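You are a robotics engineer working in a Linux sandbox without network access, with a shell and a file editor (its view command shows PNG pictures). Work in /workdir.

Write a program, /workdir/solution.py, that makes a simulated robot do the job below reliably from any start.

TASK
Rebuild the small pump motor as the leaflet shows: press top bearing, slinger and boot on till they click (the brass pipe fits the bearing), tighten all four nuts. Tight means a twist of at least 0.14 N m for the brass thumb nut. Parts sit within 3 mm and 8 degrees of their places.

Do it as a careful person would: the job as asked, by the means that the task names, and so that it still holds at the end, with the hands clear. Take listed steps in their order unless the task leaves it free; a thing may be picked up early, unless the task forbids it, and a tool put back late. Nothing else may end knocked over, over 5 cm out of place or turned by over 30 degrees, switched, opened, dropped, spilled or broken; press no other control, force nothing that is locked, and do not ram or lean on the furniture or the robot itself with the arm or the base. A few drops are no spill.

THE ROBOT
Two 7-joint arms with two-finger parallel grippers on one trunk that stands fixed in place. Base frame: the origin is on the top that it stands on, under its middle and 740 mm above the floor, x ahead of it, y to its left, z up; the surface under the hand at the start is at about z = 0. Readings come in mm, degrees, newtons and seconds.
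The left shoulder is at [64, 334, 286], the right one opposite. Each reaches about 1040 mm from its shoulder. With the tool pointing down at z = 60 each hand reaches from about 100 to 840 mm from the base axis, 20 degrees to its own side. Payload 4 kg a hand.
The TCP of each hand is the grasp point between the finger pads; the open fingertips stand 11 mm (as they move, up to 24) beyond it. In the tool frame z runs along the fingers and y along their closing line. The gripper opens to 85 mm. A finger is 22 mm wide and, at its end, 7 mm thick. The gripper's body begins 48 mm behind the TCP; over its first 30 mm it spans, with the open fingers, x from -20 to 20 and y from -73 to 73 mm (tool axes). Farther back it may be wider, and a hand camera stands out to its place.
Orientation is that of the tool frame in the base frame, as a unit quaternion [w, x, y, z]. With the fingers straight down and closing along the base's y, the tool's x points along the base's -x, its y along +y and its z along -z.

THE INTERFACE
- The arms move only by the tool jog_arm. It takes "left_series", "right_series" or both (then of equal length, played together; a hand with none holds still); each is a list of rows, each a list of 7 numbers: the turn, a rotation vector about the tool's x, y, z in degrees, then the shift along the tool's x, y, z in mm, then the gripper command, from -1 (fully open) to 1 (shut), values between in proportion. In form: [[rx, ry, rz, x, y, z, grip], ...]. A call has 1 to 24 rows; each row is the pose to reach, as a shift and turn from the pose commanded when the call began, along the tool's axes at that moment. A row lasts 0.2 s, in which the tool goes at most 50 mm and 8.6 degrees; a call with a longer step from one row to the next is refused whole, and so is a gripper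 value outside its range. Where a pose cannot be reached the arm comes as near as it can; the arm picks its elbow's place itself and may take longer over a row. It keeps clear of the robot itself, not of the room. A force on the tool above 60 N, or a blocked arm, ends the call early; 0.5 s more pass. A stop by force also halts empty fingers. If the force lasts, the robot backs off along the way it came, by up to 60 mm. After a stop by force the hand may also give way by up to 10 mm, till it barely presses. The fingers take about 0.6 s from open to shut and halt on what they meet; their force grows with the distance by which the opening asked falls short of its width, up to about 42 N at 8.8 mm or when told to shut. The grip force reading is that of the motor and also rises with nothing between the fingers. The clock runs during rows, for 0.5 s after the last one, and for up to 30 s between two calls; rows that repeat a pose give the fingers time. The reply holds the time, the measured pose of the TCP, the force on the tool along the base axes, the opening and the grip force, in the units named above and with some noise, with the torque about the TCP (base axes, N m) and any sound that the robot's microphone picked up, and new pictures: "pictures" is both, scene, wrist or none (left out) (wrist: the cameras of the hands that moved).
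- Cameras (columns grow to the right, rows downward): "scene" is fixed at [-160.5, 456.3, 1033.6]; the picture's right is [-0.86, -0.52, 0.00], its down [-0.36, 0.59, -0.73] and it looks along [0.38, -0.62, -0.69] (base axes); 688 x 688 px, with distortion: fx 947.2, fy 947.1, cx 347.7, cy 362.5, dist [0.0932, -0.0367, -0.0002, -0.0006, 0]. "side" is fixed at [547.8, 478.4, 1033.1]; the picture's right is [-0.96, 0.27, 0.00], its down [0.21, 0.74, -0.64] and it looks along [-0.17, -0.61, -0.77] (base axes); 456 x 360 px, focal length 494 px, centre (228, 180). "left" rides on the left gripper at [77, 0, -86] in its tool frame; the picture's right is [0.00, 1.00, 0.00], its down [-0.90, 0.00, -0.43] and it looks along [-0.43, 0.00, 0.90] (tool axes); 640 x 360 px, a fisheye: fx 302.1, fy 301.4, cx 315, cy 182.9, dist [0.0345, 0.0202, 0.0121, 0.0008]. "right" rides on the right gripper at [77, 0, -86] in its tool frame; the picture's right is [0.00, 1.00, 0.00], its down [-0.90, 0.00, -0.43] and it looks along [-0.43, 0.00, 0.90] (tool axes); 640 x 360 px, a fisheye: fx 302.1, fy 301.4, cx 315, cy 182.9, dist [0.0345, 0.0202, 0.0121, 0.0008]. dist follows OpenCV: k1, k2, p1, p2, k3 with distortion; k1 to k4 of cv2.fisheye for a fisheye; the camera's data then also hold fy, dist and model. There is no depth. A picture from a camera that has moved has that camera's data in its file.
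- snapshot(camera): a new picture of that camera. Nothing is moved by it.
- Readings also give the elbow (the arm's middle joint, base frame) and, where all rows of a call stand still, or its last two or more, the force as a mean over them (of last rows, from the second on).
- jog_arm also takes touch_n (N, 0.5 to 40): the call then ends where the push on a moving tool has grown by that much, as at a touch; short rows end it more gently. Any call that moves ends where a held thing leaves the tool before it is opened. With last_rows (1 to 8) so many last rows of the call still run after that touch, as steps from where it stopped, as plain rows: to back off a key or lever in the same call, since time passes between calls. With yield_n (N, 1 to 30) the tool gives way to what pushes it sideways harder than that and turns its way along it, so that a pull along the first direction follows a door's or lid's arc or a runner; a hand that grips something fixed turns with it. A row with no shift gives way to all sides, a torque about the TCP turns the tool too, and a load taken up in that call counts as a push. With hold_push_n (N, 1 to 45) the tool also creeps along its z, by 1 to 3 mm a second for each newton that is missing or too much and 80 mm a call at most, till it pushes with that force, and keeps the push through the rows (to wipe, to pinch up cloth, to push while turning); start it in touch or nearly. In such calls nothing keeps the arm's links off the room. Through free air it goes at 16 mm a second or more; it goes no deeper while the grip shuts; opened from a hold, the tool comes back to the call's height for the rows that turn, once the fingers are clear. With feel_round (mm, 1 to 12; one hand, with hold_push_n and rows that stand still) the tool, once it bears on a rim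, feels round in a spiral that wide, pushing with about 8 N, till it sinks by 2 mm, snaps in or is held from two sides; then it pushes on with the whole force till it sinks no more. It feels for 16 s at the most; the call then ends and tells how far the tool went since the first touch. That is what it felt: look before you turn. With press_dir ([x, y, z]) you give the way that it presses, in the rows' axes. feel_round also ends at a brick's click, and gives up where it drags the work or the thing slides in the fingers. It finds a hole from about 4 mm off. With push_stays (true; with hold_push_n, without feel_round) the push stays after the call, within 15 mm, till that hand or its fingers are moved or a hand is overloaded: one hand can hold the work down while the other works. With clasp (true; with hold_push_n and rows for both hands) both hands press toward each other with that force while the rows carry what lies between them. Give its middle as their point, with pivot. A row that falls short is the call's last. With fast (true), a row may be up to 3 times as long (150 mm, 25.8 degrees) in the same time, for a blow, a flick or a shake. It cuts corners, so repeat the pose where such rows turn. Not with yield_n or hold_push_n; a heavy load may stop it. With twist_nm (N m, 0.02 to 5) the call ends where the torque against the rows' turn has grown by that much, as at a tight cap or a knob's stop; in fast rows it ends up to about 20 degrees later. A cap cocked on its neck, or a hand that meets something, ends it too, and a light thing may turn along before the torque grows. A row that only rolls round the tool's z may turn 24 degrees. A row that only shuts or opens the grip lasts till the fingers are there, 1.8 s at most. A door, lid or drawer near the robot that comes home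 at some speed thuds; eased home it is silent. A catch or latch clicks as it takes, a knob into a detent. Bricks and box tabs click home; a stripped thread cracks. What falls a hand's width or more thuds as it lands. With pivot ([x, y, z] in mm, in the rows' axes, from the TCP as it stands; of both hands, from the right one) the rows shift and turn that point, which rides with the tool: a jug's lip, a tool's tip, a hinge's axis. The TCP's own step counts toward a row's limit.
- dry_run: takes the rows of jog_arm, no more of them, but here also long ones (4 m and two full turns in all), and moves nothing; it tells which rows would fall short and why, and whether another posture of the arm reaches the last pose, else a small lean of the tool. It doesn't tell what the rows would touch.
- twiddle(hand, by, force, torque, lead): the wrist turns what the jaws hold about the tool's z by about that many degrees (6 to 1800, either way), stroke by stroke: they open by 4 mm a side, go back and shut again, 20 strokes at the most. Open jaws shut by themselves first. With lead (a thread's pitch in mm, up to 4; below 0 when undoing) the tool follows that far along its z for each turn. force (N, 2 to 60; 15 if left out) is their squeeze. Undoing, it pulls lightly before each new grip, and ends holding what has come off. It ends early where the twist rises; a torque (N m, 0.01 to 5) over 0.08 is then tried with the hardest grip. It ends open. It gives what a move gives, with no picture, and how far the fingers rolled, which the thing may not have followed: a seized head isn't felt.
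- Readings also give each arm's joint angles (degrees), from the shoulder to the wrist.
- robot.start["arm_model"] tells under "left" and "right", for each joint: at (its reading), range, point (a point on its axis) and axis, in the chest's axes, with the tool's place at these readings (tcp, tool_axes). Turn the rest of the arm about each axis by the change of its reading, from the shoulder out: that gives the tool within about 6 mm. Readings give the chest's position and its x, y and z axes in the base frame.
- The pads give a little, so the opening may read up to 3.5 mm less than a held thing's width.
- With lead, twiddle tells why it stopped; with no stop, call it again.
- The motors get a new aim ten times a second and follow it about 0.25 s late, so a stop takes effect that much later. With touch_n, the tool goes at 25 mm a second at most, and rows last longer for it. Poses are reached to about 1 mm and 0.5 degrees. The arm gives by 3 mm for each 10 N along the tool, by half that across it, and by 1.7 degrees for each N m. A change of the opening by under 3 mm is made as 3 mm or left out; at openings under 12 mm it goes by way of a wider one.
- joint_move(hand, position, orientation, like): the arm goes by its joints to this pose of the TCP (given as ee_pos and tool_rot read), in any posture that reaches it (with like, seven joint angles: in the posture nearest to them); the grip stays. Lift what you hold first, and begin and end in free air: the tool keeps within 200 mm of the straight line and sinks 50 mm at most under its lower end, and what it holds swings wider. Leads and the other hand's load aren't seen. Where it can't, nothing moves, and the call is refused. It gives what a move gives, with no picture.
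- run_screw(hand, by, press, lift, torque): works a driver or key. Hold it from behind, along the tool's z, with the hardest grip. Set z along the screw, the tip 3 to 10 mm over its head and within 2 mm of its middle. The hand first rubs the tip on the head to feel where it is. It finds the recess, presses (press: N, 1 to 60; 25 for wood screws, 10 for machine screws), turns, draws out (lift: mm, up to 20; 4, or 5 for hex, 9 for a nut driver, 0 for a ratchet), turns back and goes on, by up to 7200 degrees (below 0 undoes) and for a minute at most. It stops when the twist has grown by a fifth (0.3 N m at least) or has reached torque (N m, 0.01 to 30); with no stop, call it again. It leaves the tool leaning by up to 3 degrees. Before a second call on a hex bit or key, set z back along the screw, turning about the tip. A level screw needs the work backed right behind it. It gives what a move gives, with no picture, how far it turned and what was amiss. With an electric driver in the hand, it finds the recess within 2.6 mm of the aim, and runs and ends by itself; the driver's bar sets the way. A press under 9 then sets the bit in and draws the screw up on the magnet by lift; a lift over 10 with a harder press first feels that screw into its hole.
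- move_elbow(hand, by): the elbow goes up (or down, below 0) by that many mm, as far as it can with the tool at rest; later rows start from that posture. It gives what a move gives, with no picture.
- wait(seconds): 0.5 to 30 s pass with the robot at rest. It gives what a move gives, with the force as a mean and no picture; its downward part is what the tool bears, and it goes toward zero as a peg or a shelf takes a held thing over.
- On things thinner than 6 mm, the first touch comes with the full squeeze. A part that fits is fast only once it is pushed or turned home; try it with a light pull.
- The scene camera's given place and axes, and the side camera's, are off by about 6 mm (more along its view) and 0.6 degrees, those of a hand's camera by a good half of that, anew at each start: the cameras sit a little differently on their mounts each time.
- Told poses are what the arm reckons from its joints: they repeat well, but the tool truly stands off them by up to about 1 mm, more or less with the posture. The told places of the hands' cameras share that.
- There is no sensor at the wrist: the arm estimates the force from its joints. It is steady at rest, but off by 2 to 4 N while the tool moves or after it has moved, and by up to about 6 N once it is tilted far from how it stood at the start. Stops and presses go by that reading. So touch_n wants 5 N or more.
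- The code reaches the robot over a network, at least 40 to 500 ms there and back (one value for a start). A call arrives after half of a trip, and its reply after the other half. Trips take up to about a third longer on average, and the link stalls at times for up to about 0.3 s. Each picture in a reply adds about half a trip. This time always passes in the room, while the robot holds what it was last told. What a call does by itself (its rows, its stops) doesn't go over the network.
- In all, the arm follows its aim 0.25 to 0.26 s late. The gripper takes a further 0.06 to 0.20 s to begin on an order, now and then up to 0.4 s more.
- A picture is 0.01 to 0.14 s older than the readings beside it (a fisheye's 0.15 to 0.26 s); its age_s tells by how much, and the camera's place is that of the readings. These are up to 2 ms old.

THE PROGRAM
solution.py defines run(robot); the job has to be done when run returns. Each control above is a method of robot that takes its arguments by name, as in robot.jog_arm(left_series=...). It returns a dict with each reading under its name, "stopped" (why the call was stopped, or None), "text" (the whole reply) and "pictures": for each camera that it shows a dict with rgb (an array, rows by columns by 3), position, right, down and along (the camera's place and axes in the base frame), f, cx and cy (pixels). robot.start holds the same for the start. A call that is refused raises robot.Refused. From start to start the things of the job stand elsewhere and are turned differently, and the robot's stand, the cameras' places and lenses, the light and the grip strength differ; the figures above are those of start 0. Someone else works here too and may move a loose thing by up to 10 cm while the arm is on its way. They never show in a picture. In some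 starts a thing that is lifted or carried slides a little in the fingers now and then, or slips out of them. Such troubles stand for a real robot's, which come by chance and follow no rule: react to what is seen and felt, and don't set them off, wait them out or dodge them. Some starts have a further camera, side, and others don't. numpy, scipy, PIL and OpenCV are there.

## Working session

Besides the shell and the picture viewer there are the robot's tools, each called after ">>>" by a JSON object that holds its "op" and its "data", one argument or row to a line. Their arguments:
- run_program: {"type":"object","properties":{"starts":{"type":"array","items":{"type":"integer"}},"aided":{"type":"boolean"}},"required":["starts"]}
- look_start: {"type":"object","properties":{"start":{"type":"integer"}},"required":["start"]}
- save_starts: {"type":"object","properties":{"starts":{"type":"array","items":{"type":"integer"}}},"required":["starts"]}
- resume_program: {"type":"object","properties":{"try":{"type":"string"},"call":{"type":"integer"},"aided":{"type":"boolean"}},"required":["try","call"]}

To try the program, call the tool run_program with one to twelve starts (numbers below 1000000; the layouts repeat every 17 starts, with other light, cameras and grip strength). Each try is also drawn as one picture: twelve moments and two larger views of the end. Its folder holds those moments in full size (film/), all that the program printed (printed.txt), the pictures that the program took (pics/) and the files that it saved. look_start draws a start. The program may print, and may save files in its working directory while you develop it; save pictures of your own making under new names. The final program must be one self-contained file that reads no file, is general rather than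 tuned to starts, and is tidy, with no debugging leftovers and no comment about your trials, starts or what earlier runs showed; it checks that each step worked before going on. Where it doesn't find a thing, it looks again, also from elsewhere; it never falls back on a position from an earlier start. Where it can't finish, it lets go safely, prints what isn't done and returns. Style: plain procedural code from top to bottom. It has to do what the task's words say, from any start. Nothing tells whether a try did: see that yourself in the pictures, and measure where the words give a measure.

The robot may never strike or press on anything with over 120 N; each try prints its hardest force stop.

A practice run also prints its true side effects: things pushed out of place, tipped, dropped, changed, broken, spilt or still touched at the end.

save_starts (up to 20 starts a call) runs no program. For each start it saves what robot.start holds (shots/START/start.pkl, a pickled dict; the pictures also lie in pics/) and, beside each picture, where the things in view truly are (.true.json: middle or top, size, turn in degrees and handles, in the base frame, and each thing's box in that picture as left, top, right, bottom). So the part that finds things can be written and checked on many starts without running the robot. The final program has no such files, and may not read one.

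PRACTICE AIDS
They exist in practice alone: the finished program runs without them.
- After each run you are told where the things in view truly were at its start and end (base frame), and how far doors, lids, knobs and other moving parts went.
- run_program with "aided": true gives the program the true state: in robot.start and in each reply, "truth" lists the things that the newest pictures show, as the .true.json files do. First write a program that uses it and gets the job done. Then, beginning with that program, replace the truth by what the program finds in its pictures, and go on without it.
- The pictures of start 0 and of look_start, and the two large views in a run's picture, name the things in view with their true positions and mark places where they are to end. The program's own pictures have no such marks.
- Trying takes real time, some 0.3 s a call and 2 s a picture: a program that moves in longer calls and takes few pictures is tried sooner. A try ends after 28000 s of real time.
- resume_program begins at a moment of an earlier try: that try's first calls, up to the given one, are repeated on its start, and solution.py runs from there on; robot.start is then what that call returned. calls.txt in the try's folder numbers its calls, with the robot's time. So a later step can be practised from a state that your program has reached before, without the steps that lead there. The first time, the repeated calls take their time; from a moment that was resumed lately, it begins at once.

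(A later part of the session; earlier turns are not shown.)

```bash
cd /workdir; cat dev/ev.sh dev/lg.sh dev/tr.sh; cat dev/v.py; cat dev/stats.py; cat dev/build.py; dev/tr.sh 031_start213 6 3 6 | cut -c1-220 | head -120
```

```text
#!/bin/bash
# ev.sh RUN : the events of a run
for f in /workdir/runs/$1*/log.txt; do echo "== $f"; grep -E "INJECT|LANDED|TROUBLE|GIVEN|study|search|REFUSED|\] found|set aside|\] take|Error" $f | sed -E 's/np.float64//g; s/^\[([0-9]+) [0-9/]+\] +/\1 /; s/ +/ /g; s/(found [0-9]+ of [0-9]+).*/\1/' | awk -v n=${2:-0} '/INJECT|TROUBLE/{p=1} p' | cut -c1-${3:-170}; done
#!/bin/bash
# lg.sh RUN [from-step] : short log, only contact calls
f=$(ls -d /workdir/runs/$1*|head -1)/log.txt
sed -n "/=== step ${2:-}/,\$p" $f | grep -v -E "picture|travel \[|joint  \[|jog_a  \[[^A-Z]*F \[[^]]*\] *$|   fit " | sed -E 's/^\[([0-9]+) [0-9/]+\] +/\1 /; s/ +/ /g' | cut -c1-220
#!/bin/bash
# tr.sh RUN [before] [after] [max]: log round troubles
f=$(ls -d /workdir/runs/$1|head -1)/log.txt
echo "--- $1"; grep -v -E "   fit |picture" $f | grep -m${4:-9} -B${2:-6} -A${3:-0} TROUBLE | sed -E 's/^\[([0-9]+) [0-9/]+\] +/\1 /; s/ +/ /g' | cut -c1-200
# offline loader: exec(open('dev/v.py').read())
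import pickle,glob,json,sys,time,traceback
for _f in sorted(glob.glob('/workdir/dev/src/*.py')):
    if 'dbg' not in _f: exec(compile(open(_f).read(),_f,'exec'))
np.set_printoptions(suppress=True,precision=2,linewidth=170)
QUIET=False
def log(*a):
    if not QUIET: print(*a)
def load(p): return pickle.load(open(p,'rb'))
def grid(ims,n,path='v/a.png'):
    h=max(i.shape[0] for i in ims); w=max(i.shape[1] for i in ims)
    ims=[cv2.copyMakeBorder(np.ascontiguousarray(i),0,h-i.shape[0],0,w-i.shape[1],0) for i in ims]
    while len(ims)%n: ims.append(ims[0]*0)
    cv2.imwrite(path,np.vstack([np.hstack(ims[i:i+n]) for i in range(0,len(ims),n)])[...,::-1])
def truth(s): return json.load(open(f'/workdir/shots/{s%17}/pics/000_scene.true.json'))['things']
def crop(cam,centre,half,px=300,edges=None,found=None,gamma=0.7):
    u=project(cam,np.array(centre,float)); k=px/(2*half*302/np.linalg.norm(np.array(centre)-cam.eye))
    M=np.array([[-k,0,px/2+k*u[0]],[0,-k,px/2+k*u[1]]])
    im=cv2.warpAffine((255*(cam.rgb/255.)**gamma).astype(np.uint8),M,(px,px),flags=cv2.INTER_CUBIC)
    if edges is not None:
        for i,p in enumerate(project(cam,edges[:,:3])):
            good=found is None or (np.linalg.norm(p-found[1][i])<0.7 and found[2][i]>0.2)
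            cv2.circle(im,tuple(np.round(M@[*p,1]).astype(int).tolist()),1 if px>=250 else 0,(255,0,255) if good else (0,255,255),-1)
    return im
def show(i,centre,half,px=300):
    cam,edges=S.dbg[0][i]; return crop(cam,centre,half,px,edges,S.dbg[1][i])
def pic(run,n):
    v=load(glob.glob(f'/workdir/runs/{run}*/p{n:03d}.pkl')[0]); S.mount=v['mount']; S.held=v['held']; S.jig=v['jig']; S.jig_yaw=v['jig_yaw']; S.bench=0 if v['jig'] is None else v['jig'][2]
    cam=hand_view(v,v['tcp'],v['R'],v['width']); cam.v=v; return cam
def zoom(run,ns,box=(215,100,415,330),k=1.6,cols=4,gamma=0.7):
    grid([cv2.resize((255*(pic(run,n).rgb[box[1]:box[3],box[0]:box[2]]/255.)**gamma).astype(np.uint8),None,fx=k,fy=k,interpolation=cv2.INTER_CUBIC) for n in ns],cols)
# accuracy and margins of a run
import re,sys,glob,collections,numpy as np
np.set_printoptions(precision=2,suppress=True)
off=collections.defaultdict(list); pin=collections.defaultdict(list); ins=collections.defaultdict(list); foot=collections.defaultdict(list); sh=collections.defaultdict(list); other=[]
for f in sorted(glob.glob('runs/%s*/log.txt'%sys.argv[1])):
    kind=None
    for l in open(f):
        l=re.sub(r'^\[[^]]*\] +','',l); w=l.split()
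        if not w: continue
        if w[0]=='gauge': kind=w[1]; sh[kind].append(float(w[-1]))
        if w[0]=='held': off[kind].append(np.array(re.search(r'\[(.*)\]',l)[1].split(),float))
        if w[0]=='pinpoint': pin[w[1]].append((float(w[-2]),float(w[-1])))
        if w[0]=='inspect': ins[w[1]].append(float(w[2])*float(w[-1]))
        if w[0]=='foot': v=eval(re.search(r'\[.*\]',l)[0]); foot[kind].append((np.hypot(*v[:2]),v[2]-float(w[-1])))
        if w[0] in('touch','dry','calibration'): other.append(f[9:16].strip('/l')+' '+re.sub(r'\[.*\]','',l).strip())
for k in sh:
    o=np.array(off[k]) if off[k] else np.zeros((1,3)); p=np.array(pin[k]); F=np.array(foot[k] or [(0,0)])
    print('%-9s n%d off sd'%(k,len(o)),o.std(0),'max',abs(o).max(0),'share min %.2f'%min(sh[k]),'pin min',np.sort(p[:,0])[:2],np.sort(p[:,1])[:2],'insp',np.sort(ins[k])[:3],'foot',F.max(0))
print('; '.join(other))
#!/usr/bin/env python3
# build.py [final] | [resume RUNFOLDER STEP]
import sys,glob,re,base64,zlib,ast
final='final' in sys.argv
src=''.join(open(f).read() for f in sorted(glob.glob('/workdir/dev/src/*.py')) if not(final and 'dbg' in f))
if final:
    src=''.join(l for l in src.splitlines(True) if not l.rstrip().endswith('#DBG') and not l.strip().startswith('log('))
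else:
    state='None'
    if 'resume' in sys.argv:
        d,step=sys.argv[2:4]
        state=repr(base64.b64encode(zlib.compress(open(f'{d}/state_{step}.pkl','rb').read())).decode())
        n=re.findall(r'=== step %s after call (\d+)'%step,open(d+'/log.txt').read())[-1]
        print('resume',d,'call',n); src+=f'\nFIRST={step!r}\nCALLS[0]={n}\n'
    last=[a[5:] for a in sys.argv if a.startswith('last=')]
    src+=f'\nSTATE={state}\nLAST={last[0] if last else 99}\n'
if not final: src+='''
_run = run
def run(robot):
    try: _run(robot)
    except Done: pass
'''
if final: src=src.replace('\n         survey(find_jig())','\n        survey(find_jig())')
ast.parse(src); open('/workdir/solution.py','w').write(src); print(len(src.splitlines()),'lines')
--- 031_start213
30 gauge spring 0.42 [-0.88, 0.18, -0.01, -0.0] 0.52
31 jog_a [327. 177.5 57.2 -20. -0. ] w 28.7 g35 F [-0.9 0.3 -1.6] 
31 travel [379.3 68.1 73.5 0. -0. ] [[327.0, 178.0, 165.0], [379.0, 68.0, 205.0]]
32 jog_a [327.3 177.3 165.3 -20. -0. ] w 28.7 g35 F [-0.6 0.4 -0.3] 
33 joint [379.9 67.5 205.5 0. -0. ] w 28.7 g34 F [-1.8 0.5 -0.6] 
34 jog_a [379.3 68.3 123. 0. -0. ] w 0.0 g27 F [-1.6 -1.8 -0.4] stopped in row 3 : the held thing left the tool heard: thud
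34 TROUBLE the spring slipped out of the fingers 
35 jog_a [379.1 68.1 123. 0. -0. ] w 8.0 g0 F [-1.7 -1.6 -0.3] 
36 jog_a {'touch_n': 15} [379.1 68.4 200.3 0. -0. ] w 8.0 g0 F [-2.2 0. -2.2] 
36 travel [438.4 97.9 300. 0. 0. ] [[379.0, 68.0, 200.0], [438.0, 98.0, 300.0]]
--
62 travel [378.4 67.9 135. 0. 0. ] [[468.0, -182.0, 260.0], [378.0, 68.0, 165.0]]
63 joint [378.1 68. 164.3 0. -0. ] w 85.0 g0 F [-0.8 -1. -0.4] 
64 jog_a [378.9 68. 135.4 0. -0. ] w 85.0 g0 F [-0.9 -0.2 -0.2] 
65 jog_a [378.5 68. 135.2 0. -0. ] w 85.0 g0 F [-0.8 -0.2 -0.2] 
66 jog_a [378.5 68. 135.1 0. -0. ] w 85.0 g0 F [-0.9 -0.2 -0.2] 
67 jog_a [378.5 68. 135.1 0. -0. ] w 85.0 g0 F [-0.9 -0.2 -0.2] 
67 TROUBLE the spring was not found 
68 jog_a [378.5 68. 135.1 0. -0. ] w 85.0 g0 F [-0.8 -0.2 -0.2] 
69 jog_a {'touch_n': 15} [378.6 68. 199.8 0. -0. ] w 85.0 g0 F [-0.9 0.4 -2.9] 
69 travel [438.4 97.9 300. 0. 0. ] [[378.0, 68.0, 200.0], [438.0, 98.0, 300.0]]
--
109 gauge rotor 0.2 [2.6, -0.08, 6.98, 7.7] 0.19
110 jog_a [412.7 -74.1 155.7 -9.1 5. ] w 8.0 g35 F [-1.7 -0.8 20.4] 
111 jog_a {'touch_n': 7} [411.5 -75.3 152.4 -9.1 5. ] w 8.0 g35 F [-1. -0.7 -3.2] stopped in row 3 : TOUCH
112 jog_a {'touch_n': 5} [409.8 -76. 150.5 -9.1 5. ] w 8.0 g35 F [-0.3 -0.4 -1.9] stopped in row 6 : TOUCH
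113 jog_a {'touch_n': 7} [410.3 -75.8 150.5 -9.1 5. ] w 8.0 g35 F [-0.2 -0.8 -2.1] stopped in row 3 : TOUCH
114 jog_a {'touch_n': 5} [410.2 -75.9 150.6 -9.1 5. ] w 8.0 g35 F [ 0. -1.1 -2.4] stopped in row 4 : TOUCH
114 TROUBLE something is in the way of the rotor 
115 jog_a {'touch_n': 15} [410.3 -76.1 196.9 -9.1 5. ] w 8.0 g35 F [-0.7 -0.2 -3.8] 
115 set aside rotor [ 469.3 -137.1 126.5 -19.7 5. ]
115 travel [ 469.3 -137.1 156.5 -19.7 5. ] [[409.0, -77.0, 226.0], [469.0, -137.0, 226.0]]
--
118 jog_a [ 469.7 -137.2 156.3 -19.7 5. ] w 8.0 g35 F [-0.5 0.2 -4.5] 
119 jog_a [ 469.5 -137.2 156.4 -19.7 5. ] w 8.0 g35 F [-0.5 0.1 -4.5] 
119 gauge rotor 0.26 [1.15, 0.1, 8.33, 4.55] 0.32
120 jog_a [ 471. -136.9 151.1 -19.7 9.6] w 8.0 g34 F [-0.9 0.2 -3.7] 
121 jog_a {'touch_n': 7} [ 471.3 -137.1 150.1 -19.7 9.6] w 8.0 g35 F [-0.4 -0.6 -4. ] stopped in row 3 : TOUCH
122 jog_a {'touch_n': 5} [ 471.8 -137.4 150. -19.7 9.6] w 8.0 g35 F [-0.1 -1. -3.4] stopped in row 4 : TOUCH
122 TROUBLE something is in the way of the rotor 
123 jog_a {'touch_n': 15} [ 471.3 -137.4 205.1 -19.7 9.6] w 8.0 g35 F [-2.4 -0.2 -3.6] 
123 set aside rotor [336.2 -46.6 134.8 1.2 9.6]
123 travel [336.2 -46.6 164.8 1.2 9.6] [[471.0, -138.0, 205.0], [336.0, -47.0, 274.0]]
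--
126 gauge rotor 0.48 [-1.56, -0.31, 7.37, -0.44] 0.52
127 jog_a [338.9 -47.2 157.5 1.2 9.6] w 8.0 g34 F [-3.1 1.7 -4.1] 
128 jog_a {'touch_n': 7} [338.3 -46.3 150.3 1.2 9.6] w 8.0 g35 F [-1.8 1.7 -3.9] stopped in row 3 : TOUCH
129 jog_a {'touch_n': 5} [338.8 -47. 150. 1.2 9.6] w 8.0 g35 F [-1.4 1.8 -4. ] stopped in row 4 : TOUCH
130 jog_a {'touch_n': 7} [338.6 -46.7 149.9 1.2 9.6] w 8.0 g34 F [-1.6 1. -4.3] stopped in row 2 : TOUCH
131 jog_a {'touch_n': 5} [338.7 -46.9 149.9 1.2 9.6] w 8.0 g35 F [-0.9 1.3 -3.8] stopped in row 4 : TOUCH
131 TROUBLE something is in the way of the rotor 
132 jog_a {'touch_n': 15} [338.5 -47. 212.4 1.2 9.6] w 8.0 g35 F [-0.1 -0.6 -5.7] 
132 set aside rotor [233.2 150.4 141.8 26.3 9.1]
132 travel [233.2 150.4 171.8 26.3 9.1] [[339.0, -47.0, 281.0], [233.0, 150.0, 281.0]]
--
157 joint [222.6 16.9 276.9 15.8 -0. ] w 85.0 g0 F [-1.1 0.6 -1.8] 
158 joint [ 107.6 -106.9 125.2 75. 5. ] w 85.0 g0 F [-0.9 0.4 -0.6] 
159 jog_a [ 107.9 -106.8 125.2 75. 5. ] w 42.3 g0 F [-1.1 -1. -0.8] 
160 jog_a [ 108. -107.2 64.7 75. 5. ] w 42.3 g0 F [ 0.1 -0.6 -1.1] 
161 jog_a [ 108.1 -107. 65.1 75. 5. ] w 42.3 g0 F [ 0. -0.8 -1.4] 
161 pinpoint bearing [ 0. -7.] 0.0 0.02
161 TROUBLE the bearing is no longer where it was 
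162 jog_a [ 108.1 -107.1 65. 75. 5. ] w 50.4 g0 F [ 0.1 -0.8 -1.2] 
163 jog_a {'touch_n': 15} [ 107.8 -106.9 95.1 75. 5. ] w 50.4 g0 F [-0.8 0. -0.8] 
163 travel [438.4 97.9 300. 0. 0. ] [[108.0, -107.0, 165.0], [438.0, 98.0, 300.0]]
```

```bash
cd /workdir; cat dev/fake.py; cat dev/t43.py; diff <(python3 - <<'E'
print(open('/workdir/runs/028_start16/solution.py').read())
E
) solution.py | grep -n -i -B2 -A12 'inject' | head -120
```

```text
# offline logic test: python3 dev/fake.py [layouts]
exec(open('dev/v.py').read())
import copy,os
QUIET=not os.environ.get('V')
def states():
    out={}
    for d in sorted(glob.glob('runs/02[23]_start*')):
        out[int(d.split('start')[1])%17]=load(d+'/state_0.pkl')
    ref=out[0]
    for s,o in load('dev/state007.pkl').items():
        if s not in out:
            n=copy.deepcopy(ref); n.update({k:o[k] for k in ('heights','wall','jig','jig_yaw','bench','loose','corner')})
            for p in n['loose']: p.tight=False; p.yaw=0.
            for p in n['loose']:
                if p.kind=='stator': p.yaw=[t['yaw'] for t in truth(s) if 'stator' in t['name']][0]+180
            out[s]=n
    for o in out.values():
        o['heights'][o['heights']==11]=8
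        o.update(beyond=[],trail=[],refused=[],let_down=[],home=None,bare=None)
        for p in o['loose']: p.tilt=0
        vars(S).update(o); draw_disc(o['heights'],(0,0),50,999); draw_disc(o['heights'],(60,330),50,999)
    return dict(sorted(out.items()))
class Fake:
    class Refused(Exception): pass
    def __init__(s,q):
        s.q=q; s.p,s.R=arm_points(q)[:2]; s.w=85; s.t=0; s.n=0; s.pics=0; s.jm=0; s.short=[]
    def reply(s,**k):
        s.n+=1; x,y,z,w=Rotation.from_matrix(s.R).as_quat()
        return {'right_ee_pos':s.p.tolist(),'right_tool_rot':[w,x,y,z],'right_width':s.w,'right_ft_force':[0,0,0],'right_joint angles':s.q.tolist(),'text':'','stopped':None,'pictures':{'right':None},'time_s':s.t,**k}
    def track(s):
        for i in range(40):
            tcp,axes,points,joints=arm_points(s.q)
            e=np.r_[(s.p-tcp)/300,Rotation.from_matrix(s.R@axes.T).as_rotvec()]
            if abs(e).max()<1e-3: break
            J=np.vstack([np.cross(joints,tcp-points).T/300,joints.T]); st=J.T@np.linalg.solve(J@J.T+1e-4*np.eye(6),e)
            s.q=np.clip(s.q+np.degrees(st)*min(1,.2/abs(st).max()),*S.arm.range.T)
        else: s.short.append((STEP[0],s.p.round().tolist(),s.q.round().tolist(),round(abs(e[:3]).max()*300,1),round(abs(e[3:]).max()*57,1)))
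        if arm_points(s.q)[2][[3,5],1].min()<S.wall+50: s.short.append(('wall',STEP[0]))
    def jog_arm(s,right_series,pictures,**k):
        assert 1<=len(right_series)<=24
        rows=np.array(right_series); d=np.diff(np.vstack([np.zeros(7),rows]),axis=0)
        assert np.linalg.norm(d[:,3:6],axis=1).max()<=50 and np.linalg.norm(d[:,:3],axis=1).max()<=8.6
        r=rows[-1]; s.p=s.p+s.R@r[3:6]; s.R=s.R@Rotation.from_rotvec(r[:3],degrees=True).as_matrix(); s.track()
        w=(1-r[6])*42.5
        s.w=w if w>0 else (2*KIND[0] if KIND[0] else 0)
        s.t+=0.2*len(rows)+1; s.pics+=pictures!='none'
        return s.reply(heard='snap')
    def joint_move(s,hand,position,orientation,like):
        s.t+=abs(np.array(like)-s.q).max()/20+1; s.jm+=1
        s.q=np.array(like); s.p=np.array(position); w,x,y,z=orientation; s.R=Rotation.from_quat([x,y,z,w]).as_matrix(); return s.reply()
    def twiddle(s,hand,by,lead,torque):
        turn=-100 if s.q[6]>0 else 100
        s.R=s.R@spin(-turn); s.q[6]+=turn; s.track(); s.w=33
        if by<1700: return s.reply(**{'fingers rolled':min(by,850)})
        s.tw=getattr(s,'tw',0)+1
        return s.reply(**{'fingers rolled':500 if s.tw<5 else 3,'stopped':'the torque asked for'})
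KIND=[None]; STEP=[0]; EV=[]
def note(*a): pass
def keep(*a): pass
def versus_truth(): pass
def hand_view(picture,tcp,axes,width): return SimpleNamespace(tcp=tcp,tool=axes,eye=tcp+axes@[77,0,-86])
def pinpoint(cam,part): return True
def gauge(cam,carried=True): pass
def blank_out(*a): pass
def examine(cams,kind,xy): return resting(kind,xy)
def nameplate(cams,xy): return [p.yaw for p in S.loose if p.kind=='stator'][0],0,0
def in_view(cam,e): return e
def edge_score(*a): return np.array([1.])
def find_tip(cam): pass
def map_bench(cams): pass
def find_parts(*a): return S.loose
_close=close_on
def close_on(part): KIND[0]=span_of(part,here()[3])/2; return _close(part)
def shifted(*a): return np.ones((1,1))
def likeness(*a): pass
_press=press_top
def press_top(*a):
    KIND[0]=None
    global jog
    j=jog
    def jj(pose,**k): return j(raised(pose,6) if k.get('touch_n')==5 else pose,**k)
    jog=jj
    try: return _press(*a)
    finally: jog=j
_tight=is_tight
def is_tight(r): _tight(r); return TIGHT
_aside=set_aside
def set_aside(**k): EV.append('%s:%s(%d)'%(STEP[0],S.held.kind,held_lean())); return _aside(**k)
_route=find_route
ROUTES=[]
def find_route(room,goal,least):
    r=_route(room,goal,least); ROUTES.append(0 if r is None else len(r)); return r
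if __name__=='__main__':
  for s,st in states().items():
    if sys.argv[1:] and str(s) not in sys.argv[1:]: continue
    vars(S).clear(); vars(S).update(copy.deepcopy(st)); TIGHT=s%2; EV.clear(); ROUTES.clear()
    pose=np.array([*(S.jig[:2]+[-130,30]),300,0,0]); S.robot=F=Fake(posture(pose)); S.reply=F.reply(); S.aim,S.aim_axes=tool(); t0=time.time(); ok='OK'
    for i,step in enumerate(STEPS):
        STEP[0]=i; log('===',step[0])
        try: step[1](*step[2:])
        except Trouble as e: ok='FAIL %s: %s'%(step[0],e); break
    else:
        get_clear(); view_from([*(S.jig[:2] + [0, -60]), 300, 0, 0])
    print(s,ok,'t %.0f calls %d jm %d pics %d cpu %.0f'%(F.t,F.n,F.jm,F.pics,time.time()-t0),'noroute',ROUTES.count(0),'via',sum(r>3 for r in ROUTES),' '.join(EV),F.short[:3],flush=True)
exec(open('dev/fake2.py').read().split("CASES=")[0])
st=load('runs/030_start205/state_2.pkl')
for kind,xy,yaw in (('bearing',[452.1,-251.6],184),('rotor',[445,-689],241)):
    vars(S).clear(); vars(S).update(copy.deepcopy(st)); EV.clear(); STEP[0]=''
    p=min([q for q in S.loose if q.kind==kind],key=lambda q:-q.xy[1]); p.xy=np.array(xy,float); p.tilt=90; p.yaw=yaw
    if kind=='rotor':
        for q in S.loose:
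            if q.kind=='bell': q.xy=np.array([469,-62.])
    pose=np.array([*(S.jig[:2]+[-130,30]),300,0,0]); S.robot=F=Fake(posture(pose)); S.reply=F.reply(); S.aim,S.aim_axes=tool(); t0=time.time(); ok='OK'
    try: standing(kind)
    except Trouble as e: ok='FAIL %s'%e
    print(kind,ok,EV,S.wall,F.short)
333-1867,1941d1938
334-< 
335:< # experiment: drops injected on the way to the jig
336-< _lower = lower_onto; RNG = []; ONCE = set(); DROP = [None]
337-< class Stuck(Exception): pass
338-< def motor_views(kind):
339-<     TAG[0] = 'motor %s %d' % (kind, len(ONCE)); room = free_room(); seen = []
340-<     for side in range(0, 360, 60):
341-<         for z in (185, 230):
342-<             poses = [np.array([*(S.jig[:2] + 110 * unit(side) - 40 * unit(side + t)), z, side + t, 0]) for t in (90, -90)]
343-<             poses = [p for p in sorted(poses, key=lambda p: abs(wrap(p[3] - here()[3]))) if hand_gap(room, p[:3], tool_axes(*p[3:]), 85) > 10 and reachable(p)]
344-<             if poses and view_from(poses[0]):
345-<                 seen += [t for t in S.reply.get('truth') or [] if kind in t['name']]; break
346-<     TAG[0] = 'after'
347-< def lower_onto(xy, entry, seat, heading):
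--
362-<     rows = [[0, 0, 0, *((d[:3] * speed * (i + 1)) @ S.aim_axes).tolist(), 1. if i < 1 else float(1 - w / 42.5)] for i in range(3)]
363-<     call('jog_arm', right_series=rows + rows[-1:] * 6, pictures='none')
364:<     log('INJECT', kind, 'at', (p[:2] - S.jig[:2]).round(), 'z', round(p[2]), 'fitted', len(S.fitted))
365-<     move(raised(here(), max(0, 230 - here()[2])))
366-<     view_from([*(S.jig[:2] + [-45, 0]), 260, 0, 0])
367-<     known = [q.xy for q in S.loose if q.kind == kind] + [on_jig(*s)[:2] for s in STUDS[:S.fitted.count(kind)] if kind in ('nut', 'spacer')] + [S.jig[:2]] * (kind == 'bearing' and kind in S.fitted and 'stator' not in S.fitted)
368-<     ts = [t for t in S.reply.get('truth') or [] if kind in t['name'] and all(np.linalg.norm(t['centre'][:2] - k) > 6 for k in known) and not (kind == 'bearing' and 24 < t['centre'][2] < 29)]
369-<     for t in ts: log('LANDED', kind, (t['centre'] - S.jig).round(), 'tilt', t['tilt'], 'yaw', t['yaw'], t['foot_top_z'])
370-<     DROP[0] = kind
371-<     if any(t['foot_top_z'][0] > 4 and np.linalg.norm(t['centre'][:2] - on_jig(*xy)[:2]) > 3 for t in ts): raise Stuck
372:<     raise Trouble('injected drop of the ' + kind)
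373-< def screw(degrees):
374-<     let_go(); return 0, True
375-< _inspect = inspect
376-< def inspect(kind, xy, seat, heading):
377-<     return _inspect(kind, xy, 127.5 if kind == 'nut' else seat, heading) or (kind == 'nut' and DROP[0] != 'nut')
378-< _take = take
379-< def take(part):
380-<     _take(part); DROP[0] = None
381-< def attempt(step, *arguments):
382-<     S.refused = []
383-<     if step is tighten_nuts or step in (press_bearing, put_pipe_back) and not S.pipe or step in (press_slinger, press_boot): return
384-<     try:
```

```bash
cd /workdir; ls runs | tr '\n' ' '; for f in runs/02[2-9]*/log.txt runs/03*/log.txt; do grep -H -B1 "slipped out" $f | grep -v "^--" | sed -E 's/runs\///; s/\/log.txt.\[([0-9]+) [0-9/]+\] +/ \1 /; s/ +/ /g' | cut -c1-150; done; sed -n 335,420p runs/028_start16/solution.py | head -5; grep -n "experiment" -A75 runs/028_start16/solution.py
```

```text
002_start0 003_start0 004_start0 005_start0 005_start13 005_start8 006_start0 007_start0 007_start12 007_start13 007_start14 007_start15 007_start3 007_start4 007_start7 007_start9 008_start0 008_start9 009_start0 010_start9 011_start9 012_start9 013_start9 014_start9 015_start9 016_start9 017_start9 018_start9 019_start9 020_start9 021_start9 022_start102 022_start103 022_start104 022_start105 022_start106 022_start107 022_start108 022_start109 022_start110 023_start112 023_start113 023_start118 024_start0 024_start1 024_start2 024_start3 024_start4 024_start5 025_start10 025_start11 025_start12 025_start13 025_start14 025_start15 025_start16 025_start17 025_start6 025_start7 025_start8 025_start9 026_start19 026_start20 026_start21 026_start24 026_start26 026_start29 026_start32 026_start33 027_start10 027_start13 027_start14 027_start6 027_start7 027_start9 028_start11 028_start13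 028_start16 028_start7 029_start204 029_start211 029_start215 029_start217 030_start205 030_start206 030_start207 030_start234 031_start208 031_start209 031_start212 031_start213 024_start0 122 jog_a [ 205.6 -451.1 99.5 1.5 15. ] w 0.0 F [-1. 1. 0.4] stopped in row 3 : the held thing left the tool
024_start0 122 TROUBLE the stator slipped out of the fingers
024_start0 146 TRUTH small stator [203.0, -422.0, 40.0] yaw 3.0 tilt 0 [0.0, 80.0]
024_start0 146 TROUBLE the stator slipped out of the fingers
024_start0 169 jog_a [ 202.2 -421.2 98.8 -8. 15. ] w 68.0 F [-0.1 1. -0.1] stopped in row 3 : the held thing left the tool
024_start0 169 TROUBLE the stator slipped out of the fingers
024_start0 193 TRUTH small stator [202.0, -404.0, 40.0] yaw 0.0 tilt 0 [0.0, 80.0]
024_start0 193 TROUBLE the stator slipped out of the fingers
024_start0 298 TRUTH brass shaft sleeve [309.0, -151.0, 6.0] yaw -114.0 tilt 0 [0.0, 12.0]
024_start0 298 TROUBLE the sleeve slipped out of the fingers
024_start0 336 jog_a [ 425.5 -405.5 58.3 0. -0. ] w 20.4 F [-2. 1.4 -0.5] 
024_start0 336 TROUBLE the bearing slipped out of the fingers
024_start0 362 TRUTH small ball bearing [357.0, -229.0, 102.0] yaw 68.0 tilt 155 [90.0, 114.0]
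024_start0 362 TROUBLE the bearing slipped out of the fingers
024_start3 209 jog_a [379. 67.5 234.4 0. 0. ] w 0.0 F [ 0.2 1.4 -1. ] stopped in row 4 : the held thing left the tool
024_start3 209 TROUBLE the pipe slipped out of the fingers
025_start13 62 TRUTH small ball bearing [246.0, 29.0, 5.0] yaw -115.0 tilt 0 [0.0, 9.0]
025_start13 62 TROUBLE the bearing slipped out of the fingers
025_start14 46 joint [ 419.8 -165.8 190.9 65.9 12.5] w 0.0 g25 F [ 1. -0.7 2.4] stopped : the held thing left the tool heard: thud
025_start14 46 TROUBLE the rotor slipped out of the fingers
025_start14 257 jog_a [ 260.6 -479.4 101.9 0. -0. ] w 0.0 g25 F [-0.5 1. 0.4] stopped in row 2 : the held thing left the tool
025_start14 257 TROUBLE the pipe slipped out of the fingers
025_start6 266 TRUTH stud spacer [336.0, -140.0, 5.0] yaw 26.0 tilt 180 [0.0, 10.0]
025_start6 266 TROUBLE the spacer slipped out of the fingers
026_start24 331 jog_a [ 483.2 -610.6 262.5 0. -0. ] w 0.0 g27 F [ 1.8 -1.3 0.7] stopped in row 4 : the held thing left the tool
026_start24 331 TROUBLE the rotor slipped out of the fingers
026_start33 193 jog_a [ 244.8 -297.5 129.4 -10. 15. ] w 0.0 g27 F [-0.9 -2.1 2.4] stopped in row 1 : the held thing left the tool heard: thud
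026_start33 193 TROUBLE the nut slipped out of the fingers
027_start6 50 TRUTH wave spring [352.0, -163.0, 25.0] yaw 157.0 tilt 125 [6.0, 44.0]
027_start6 50 TROUBLE the spring slipped out of the fingers
027_start6 125 TRUTH small ball bearing [427.0, -362.0, 20.0] yaw 175.0 tilt 16 [11.0, 29.0]
027_start6 125 TROUBLE the bearing slipped out of the fingers
028_start13 53 TRUTH small ball bearing [197.0, -189.0, 5.0] yaw 68.0 tilt 177 [0.0, 11.0]
028_start13 53 TROUBLE the bearing slipped out of the fingers 
028_start13 121 jog_a [ -1.1 -182.6 171.2 43.5 30. ] w 45.2 g3 F [ 1.9 -2.5 -1.6] stopped in row 2 : the held thing left the tool
028_start13 121 TROUBLE the stator slipped out of the fingers 
029_start211 223 jog_a [ 470.9 -361.5 57.7 -41.1 -0. ] w 0.0 g35 F [ 0.4 0.6 -1.2] stopped in row 3 : the held thing left the tool
029_start211 223 TROUBLE the bearing slipped out of the fingers 
029_start211 331 jog_a [ 264.8 -209.6 53.4 -85. -60. ] w 0.0 g33 F [ 0.2 0.5 -1.5] stopped in row 2 : the held thing left the tool
029_start211 331 TROUBLE the spacer slipped out of the fingers 
030_start205 66 joint [ 492.5 -593.5 209.3 -3.7 0. ] w 0.0 g25 F [1.2 1.2 0.5] stopped : the held thing left the tool heard: thud
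030_start205 66 TROUBLE the bearing slipped out of the fingers 
030_start234 200 jog_a [ 283.9 -121.5 225.4 -8.6 -0. ] w 0.0 g29 F [-0.2 -0.4 0. ] stopped in row 4 : the held thing left the tool heard: thud
030_start234 200 TROUBLE the fan slipped out of the fingers 
031_start213 34 jog_a [379.3 68.3 123. 0. -0. ] w 0.0 g27 F [-1.6 -1.8 -0.4] stopped in row 3 : the held thing left the tool heard: thud
031_start213 34 TROUBLE the spring slipped out of the fingers 
    a, b, c = g[rows, i], g[rows, i + 1], g[rows, i + 2]
    offset = s[i] + 0.25 * np.clip((a - c) / np.minimum(a - 2 * b + c, -1e-6), -1, 1)
    return pixels + offset[:, None] * normals, np.clip((peaks[rows, i] - 4) / 16, 0, 1)


1868:# experiment: drops injected on the way to the jig
1869-_lower = lower_onto; RNG = []; ONCE = set(); DROP = [None]
1870-class Stuck(Exception): pass
1871-def motor_views(kind):
1872-    TAG[0] = 'motor %s %d' % (kind, len(ONCE)); room = free_room(); seen = []
1873-    for side in range(0, 360, 60):
1874-        for z in (185, 230):
1875-            poses = [np.array([*(S.jig[:2] + 110 * unit(side) - 40 * unit(side + t)), z, side + t, 0]) for t in (90, -90)]
1876-            poses = [p for p in sorted(poses, key=lambda p: abs(wrap(p[3] - here()[3]))) if hand_gap(room, p[:3], tool_axes(*p[3:]), 85) > 10 and reachable(p)]
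1877-            if poses and view_from(poses[0]):
1878-                seen += [t for t in S.reply.get('truth') or [] if kind in t['name']]; break
1879-    TAG[0] = 'after'
1880-def lower_onto(xy, entry, seat, heading):
1881-    if not RNG: RNG.append(np.random.default_rng(int(abs(S.mount[0]) * 1e4)))
1882-    rng = RNG[0]; kind = S.held.kind; key = len(S.fitted), kind; first = key not in ONCE; ONCE.add(key)
1883-    if S.reply['time_s'] > 2100: raise Done
1884-    if not first or kind in ('stator', 'spring') or rng.random() > (0.3 if kind in ('bearing', 'bell') and 'stator' not in S.fitted else 0.6):
1885-        return _lower(xy, entry, seat, heading)
1886-    goal = holding_at(on_jig(*xy, max(entry + 20, 180 if 'rotor' in S.fitted else 150) + rng.uniform(0, 35)), heading)
1887-    d = np.r_[unit(bearing_of(goal[:2] - here()[:2])), 0, 0, 0]
1888-    back = rng.uniform(0, 70) if rng.random() < 0.65 else rng.uniform(80, 200)
1889-    p = goal - back * d
1890-    try: travel(p - 20 * d)
1891-    except NoWay: return _lower(xy, entry, seat, heading)
1892-    speed = min(18, 4 + back / 3)
1893-    move(p - speed * d)
1894-    w = min(85, opening() + 10); S.held = None; S.width = w
1895-    rows = [[0, 0, 0, *((d[:3] * speed * (i + 1)) @ S.aim_axes).tolist(), 1. if i < 1 else float(1 - w / 42.5)] for i in range(3)]
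1896-    call('jog_arm', right_series=rows + rows[-1:] * 6, pictures='none')
1897-    log('INJECT', kind, 'at', (p[:2] - S.jig[:2]).round(), 'z', round(p[2]), 'fitted', len(S.fitted))
1898-    move(raised(here(), max(0, 230 - here()[2])))
1899-    view_from([*(S.jig[:2] + [-45, 0]), 260, 0, 0])
1900-    known = [q.xy for q in S.loose if q.kind == kind] + [on_jig(*s)[:2] for s in STUDS[:S.fitted.count(kind)] if kind in ('nut', 'spacer')] + [S.jig[:2]] * (kind == 'bearing' and kind in S.fitted and 'stator' not in S.fitted)
1901-    ts = [t for t in S.reply.get('truth') or [] if kind in t['name'] and all(np.linalg.norm(t['centre'][:2] - k) > 6 for k in known) and not (kind == 'bearing' and 24 < t['centre'][2] < 29)]
1902-    for t in ts: log('LANDED', kind, (t['centre'] - S.jig).round(), 'tilt', t['tilt'], 'yaw', t['yaw'], t['foot_top_z'])
1903-    DROP[0] = kind
1904-    if any(t['foot_top_z'][0] > 4 and np.linalg.norm(t['centre'][:2] - on_jig(*xy)[:2]) > 3 for t in ts): raise Stuck
1905-    raise Trouble('injected drop of the ' + kind)
1906-def screw(degrees):
1907-    let_go(); return 0, True
1908-_inspect = inspect
1909-def inspect(kind, xy, seat, heading):
1910-    return _inspect(kind, xy, 127.5 if kind == 'nut' else seat, heading) or (kind == 'nut' and DROP[0] != 'nut')
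1911-_take = take
1912-def take(part):
1913-    _take(part); DROP[0] = None
1914-def attempt(step, *arguments):
1915-    S.refused = []
1916-    if step is tighten_nuts or step in (press_bearing, put_pipe_back) and not S.pipe or step in (press_slinger, press_boot): return
1917-    try:
1918-        for count in range(4):
1919-            try:
1920-                if count:
1921-                    get_clear(); survey([])
1922-                return step(*arguments)
1923-            except (Trouble, ArithmeticError, LookupError, ValueError, cv2.error) as trouble:
1924-                log('TROUBLE', trouble, '' if isinstance(trouble, Trouble) else 'BUG ' + traceback.format_exc())
1925-                if 'was not found' in str(trouble): break
1926-    except Stuck: pass
1927-    kind = arguments[0] if step is fit else 'pipe'
1928-    log('GIVEN UP', kind)
1929-    try:
1930-        get_clear(); motor_views(kind)
1931-    except Trouble as trouble: log('TROUBLE', trouble)
1932-    if step is fit: S.fitted.append(kind)
1933-    if kind in ('rotor', 'bell'): raise Done
1934-    if kind == 'pipe': SHAPES['pipe0'] = None; del SHAPES['pipe0']; S.fitted.append('pipe')
1935-    if kind == 'bearing' and S.fitted.count(kind) == 2: SKIP.append(1)
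1936-SKIP = []
1937-_attempt = attempt
1938-def attempt(step, *arguments):
1939-    if SKIP and step in (set_pipe_on, press_bearing, put_pipe_back): return
1940-    return _attempt(step, *arguments)
```

```bash
cd /workdir; grep -h -E "INJECT|LANDED|GIVEN" runs/02[5-8]*/log.txt | sed -E 's/^\[([0-9]+) [0-9/]+\] +/\1 /; s/ +/ /g' | cut -c1-120 | head -150
```

```text
102 INJECT bearing at [-119. 113.] z 210 fitted 1
105 LANDED bearing [-103. 111. 5.] tilt 0 yaw 96.0 [0.0, 9.0]
197 INJECT rotor at [-121. -138.] z 295 fitted 3
200 LANDED rotor [ -24. -145. 18.] tilt 90 yaw 131.0 [-6.0, 43.0]
262 GIVEN UP rotor
187 INJECT rotor at [ -34. -148.] z 291 fitted 3
281 INJECT sleeve at [-93. 76.] z 227 fitted 5
367 INJECT pipe at [ 9. -12.] z 287 fitted 7
589 INJECT bell at [-13. -56.] z 224 fitted 7
592 LANDED bell [ -42. -133. 16.] tilt 180 yaw 22.0 [0.0, 32.0]
659 GIVEN UP bell
127 INJECT bearing at [ -2. -151.] z 194 fitted 1
130 LANDED bearing [ -1. -137. 5.] tilt 0 yaw -118.0 [0.0, 9.0]
300 INJECT pipe at [ -64. -142.] z 273 fitted 7
619 INJECT nut at [ 9. -99.] z 216 fitted 13
700 INJECT nut at [-39. -31.] z 230 fitted 14
703 LANDED nut [-34. -36. 131.] tilt 0 yaw 12.0 [125.0, 138.0]
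751 GIVEN UP nut
809 GIVEN UP nut
834 INJECT slinger at [-10. 6.] z 222 fitted 16
127 INJECT rotor at [ 43. -155.] z 294 fitted 3
130 LANDED rotor [ 5. -91. 21.] tilt 86 yaw 25.0 [-9.0, 52.0]
239 GIVEN UP rotor
```

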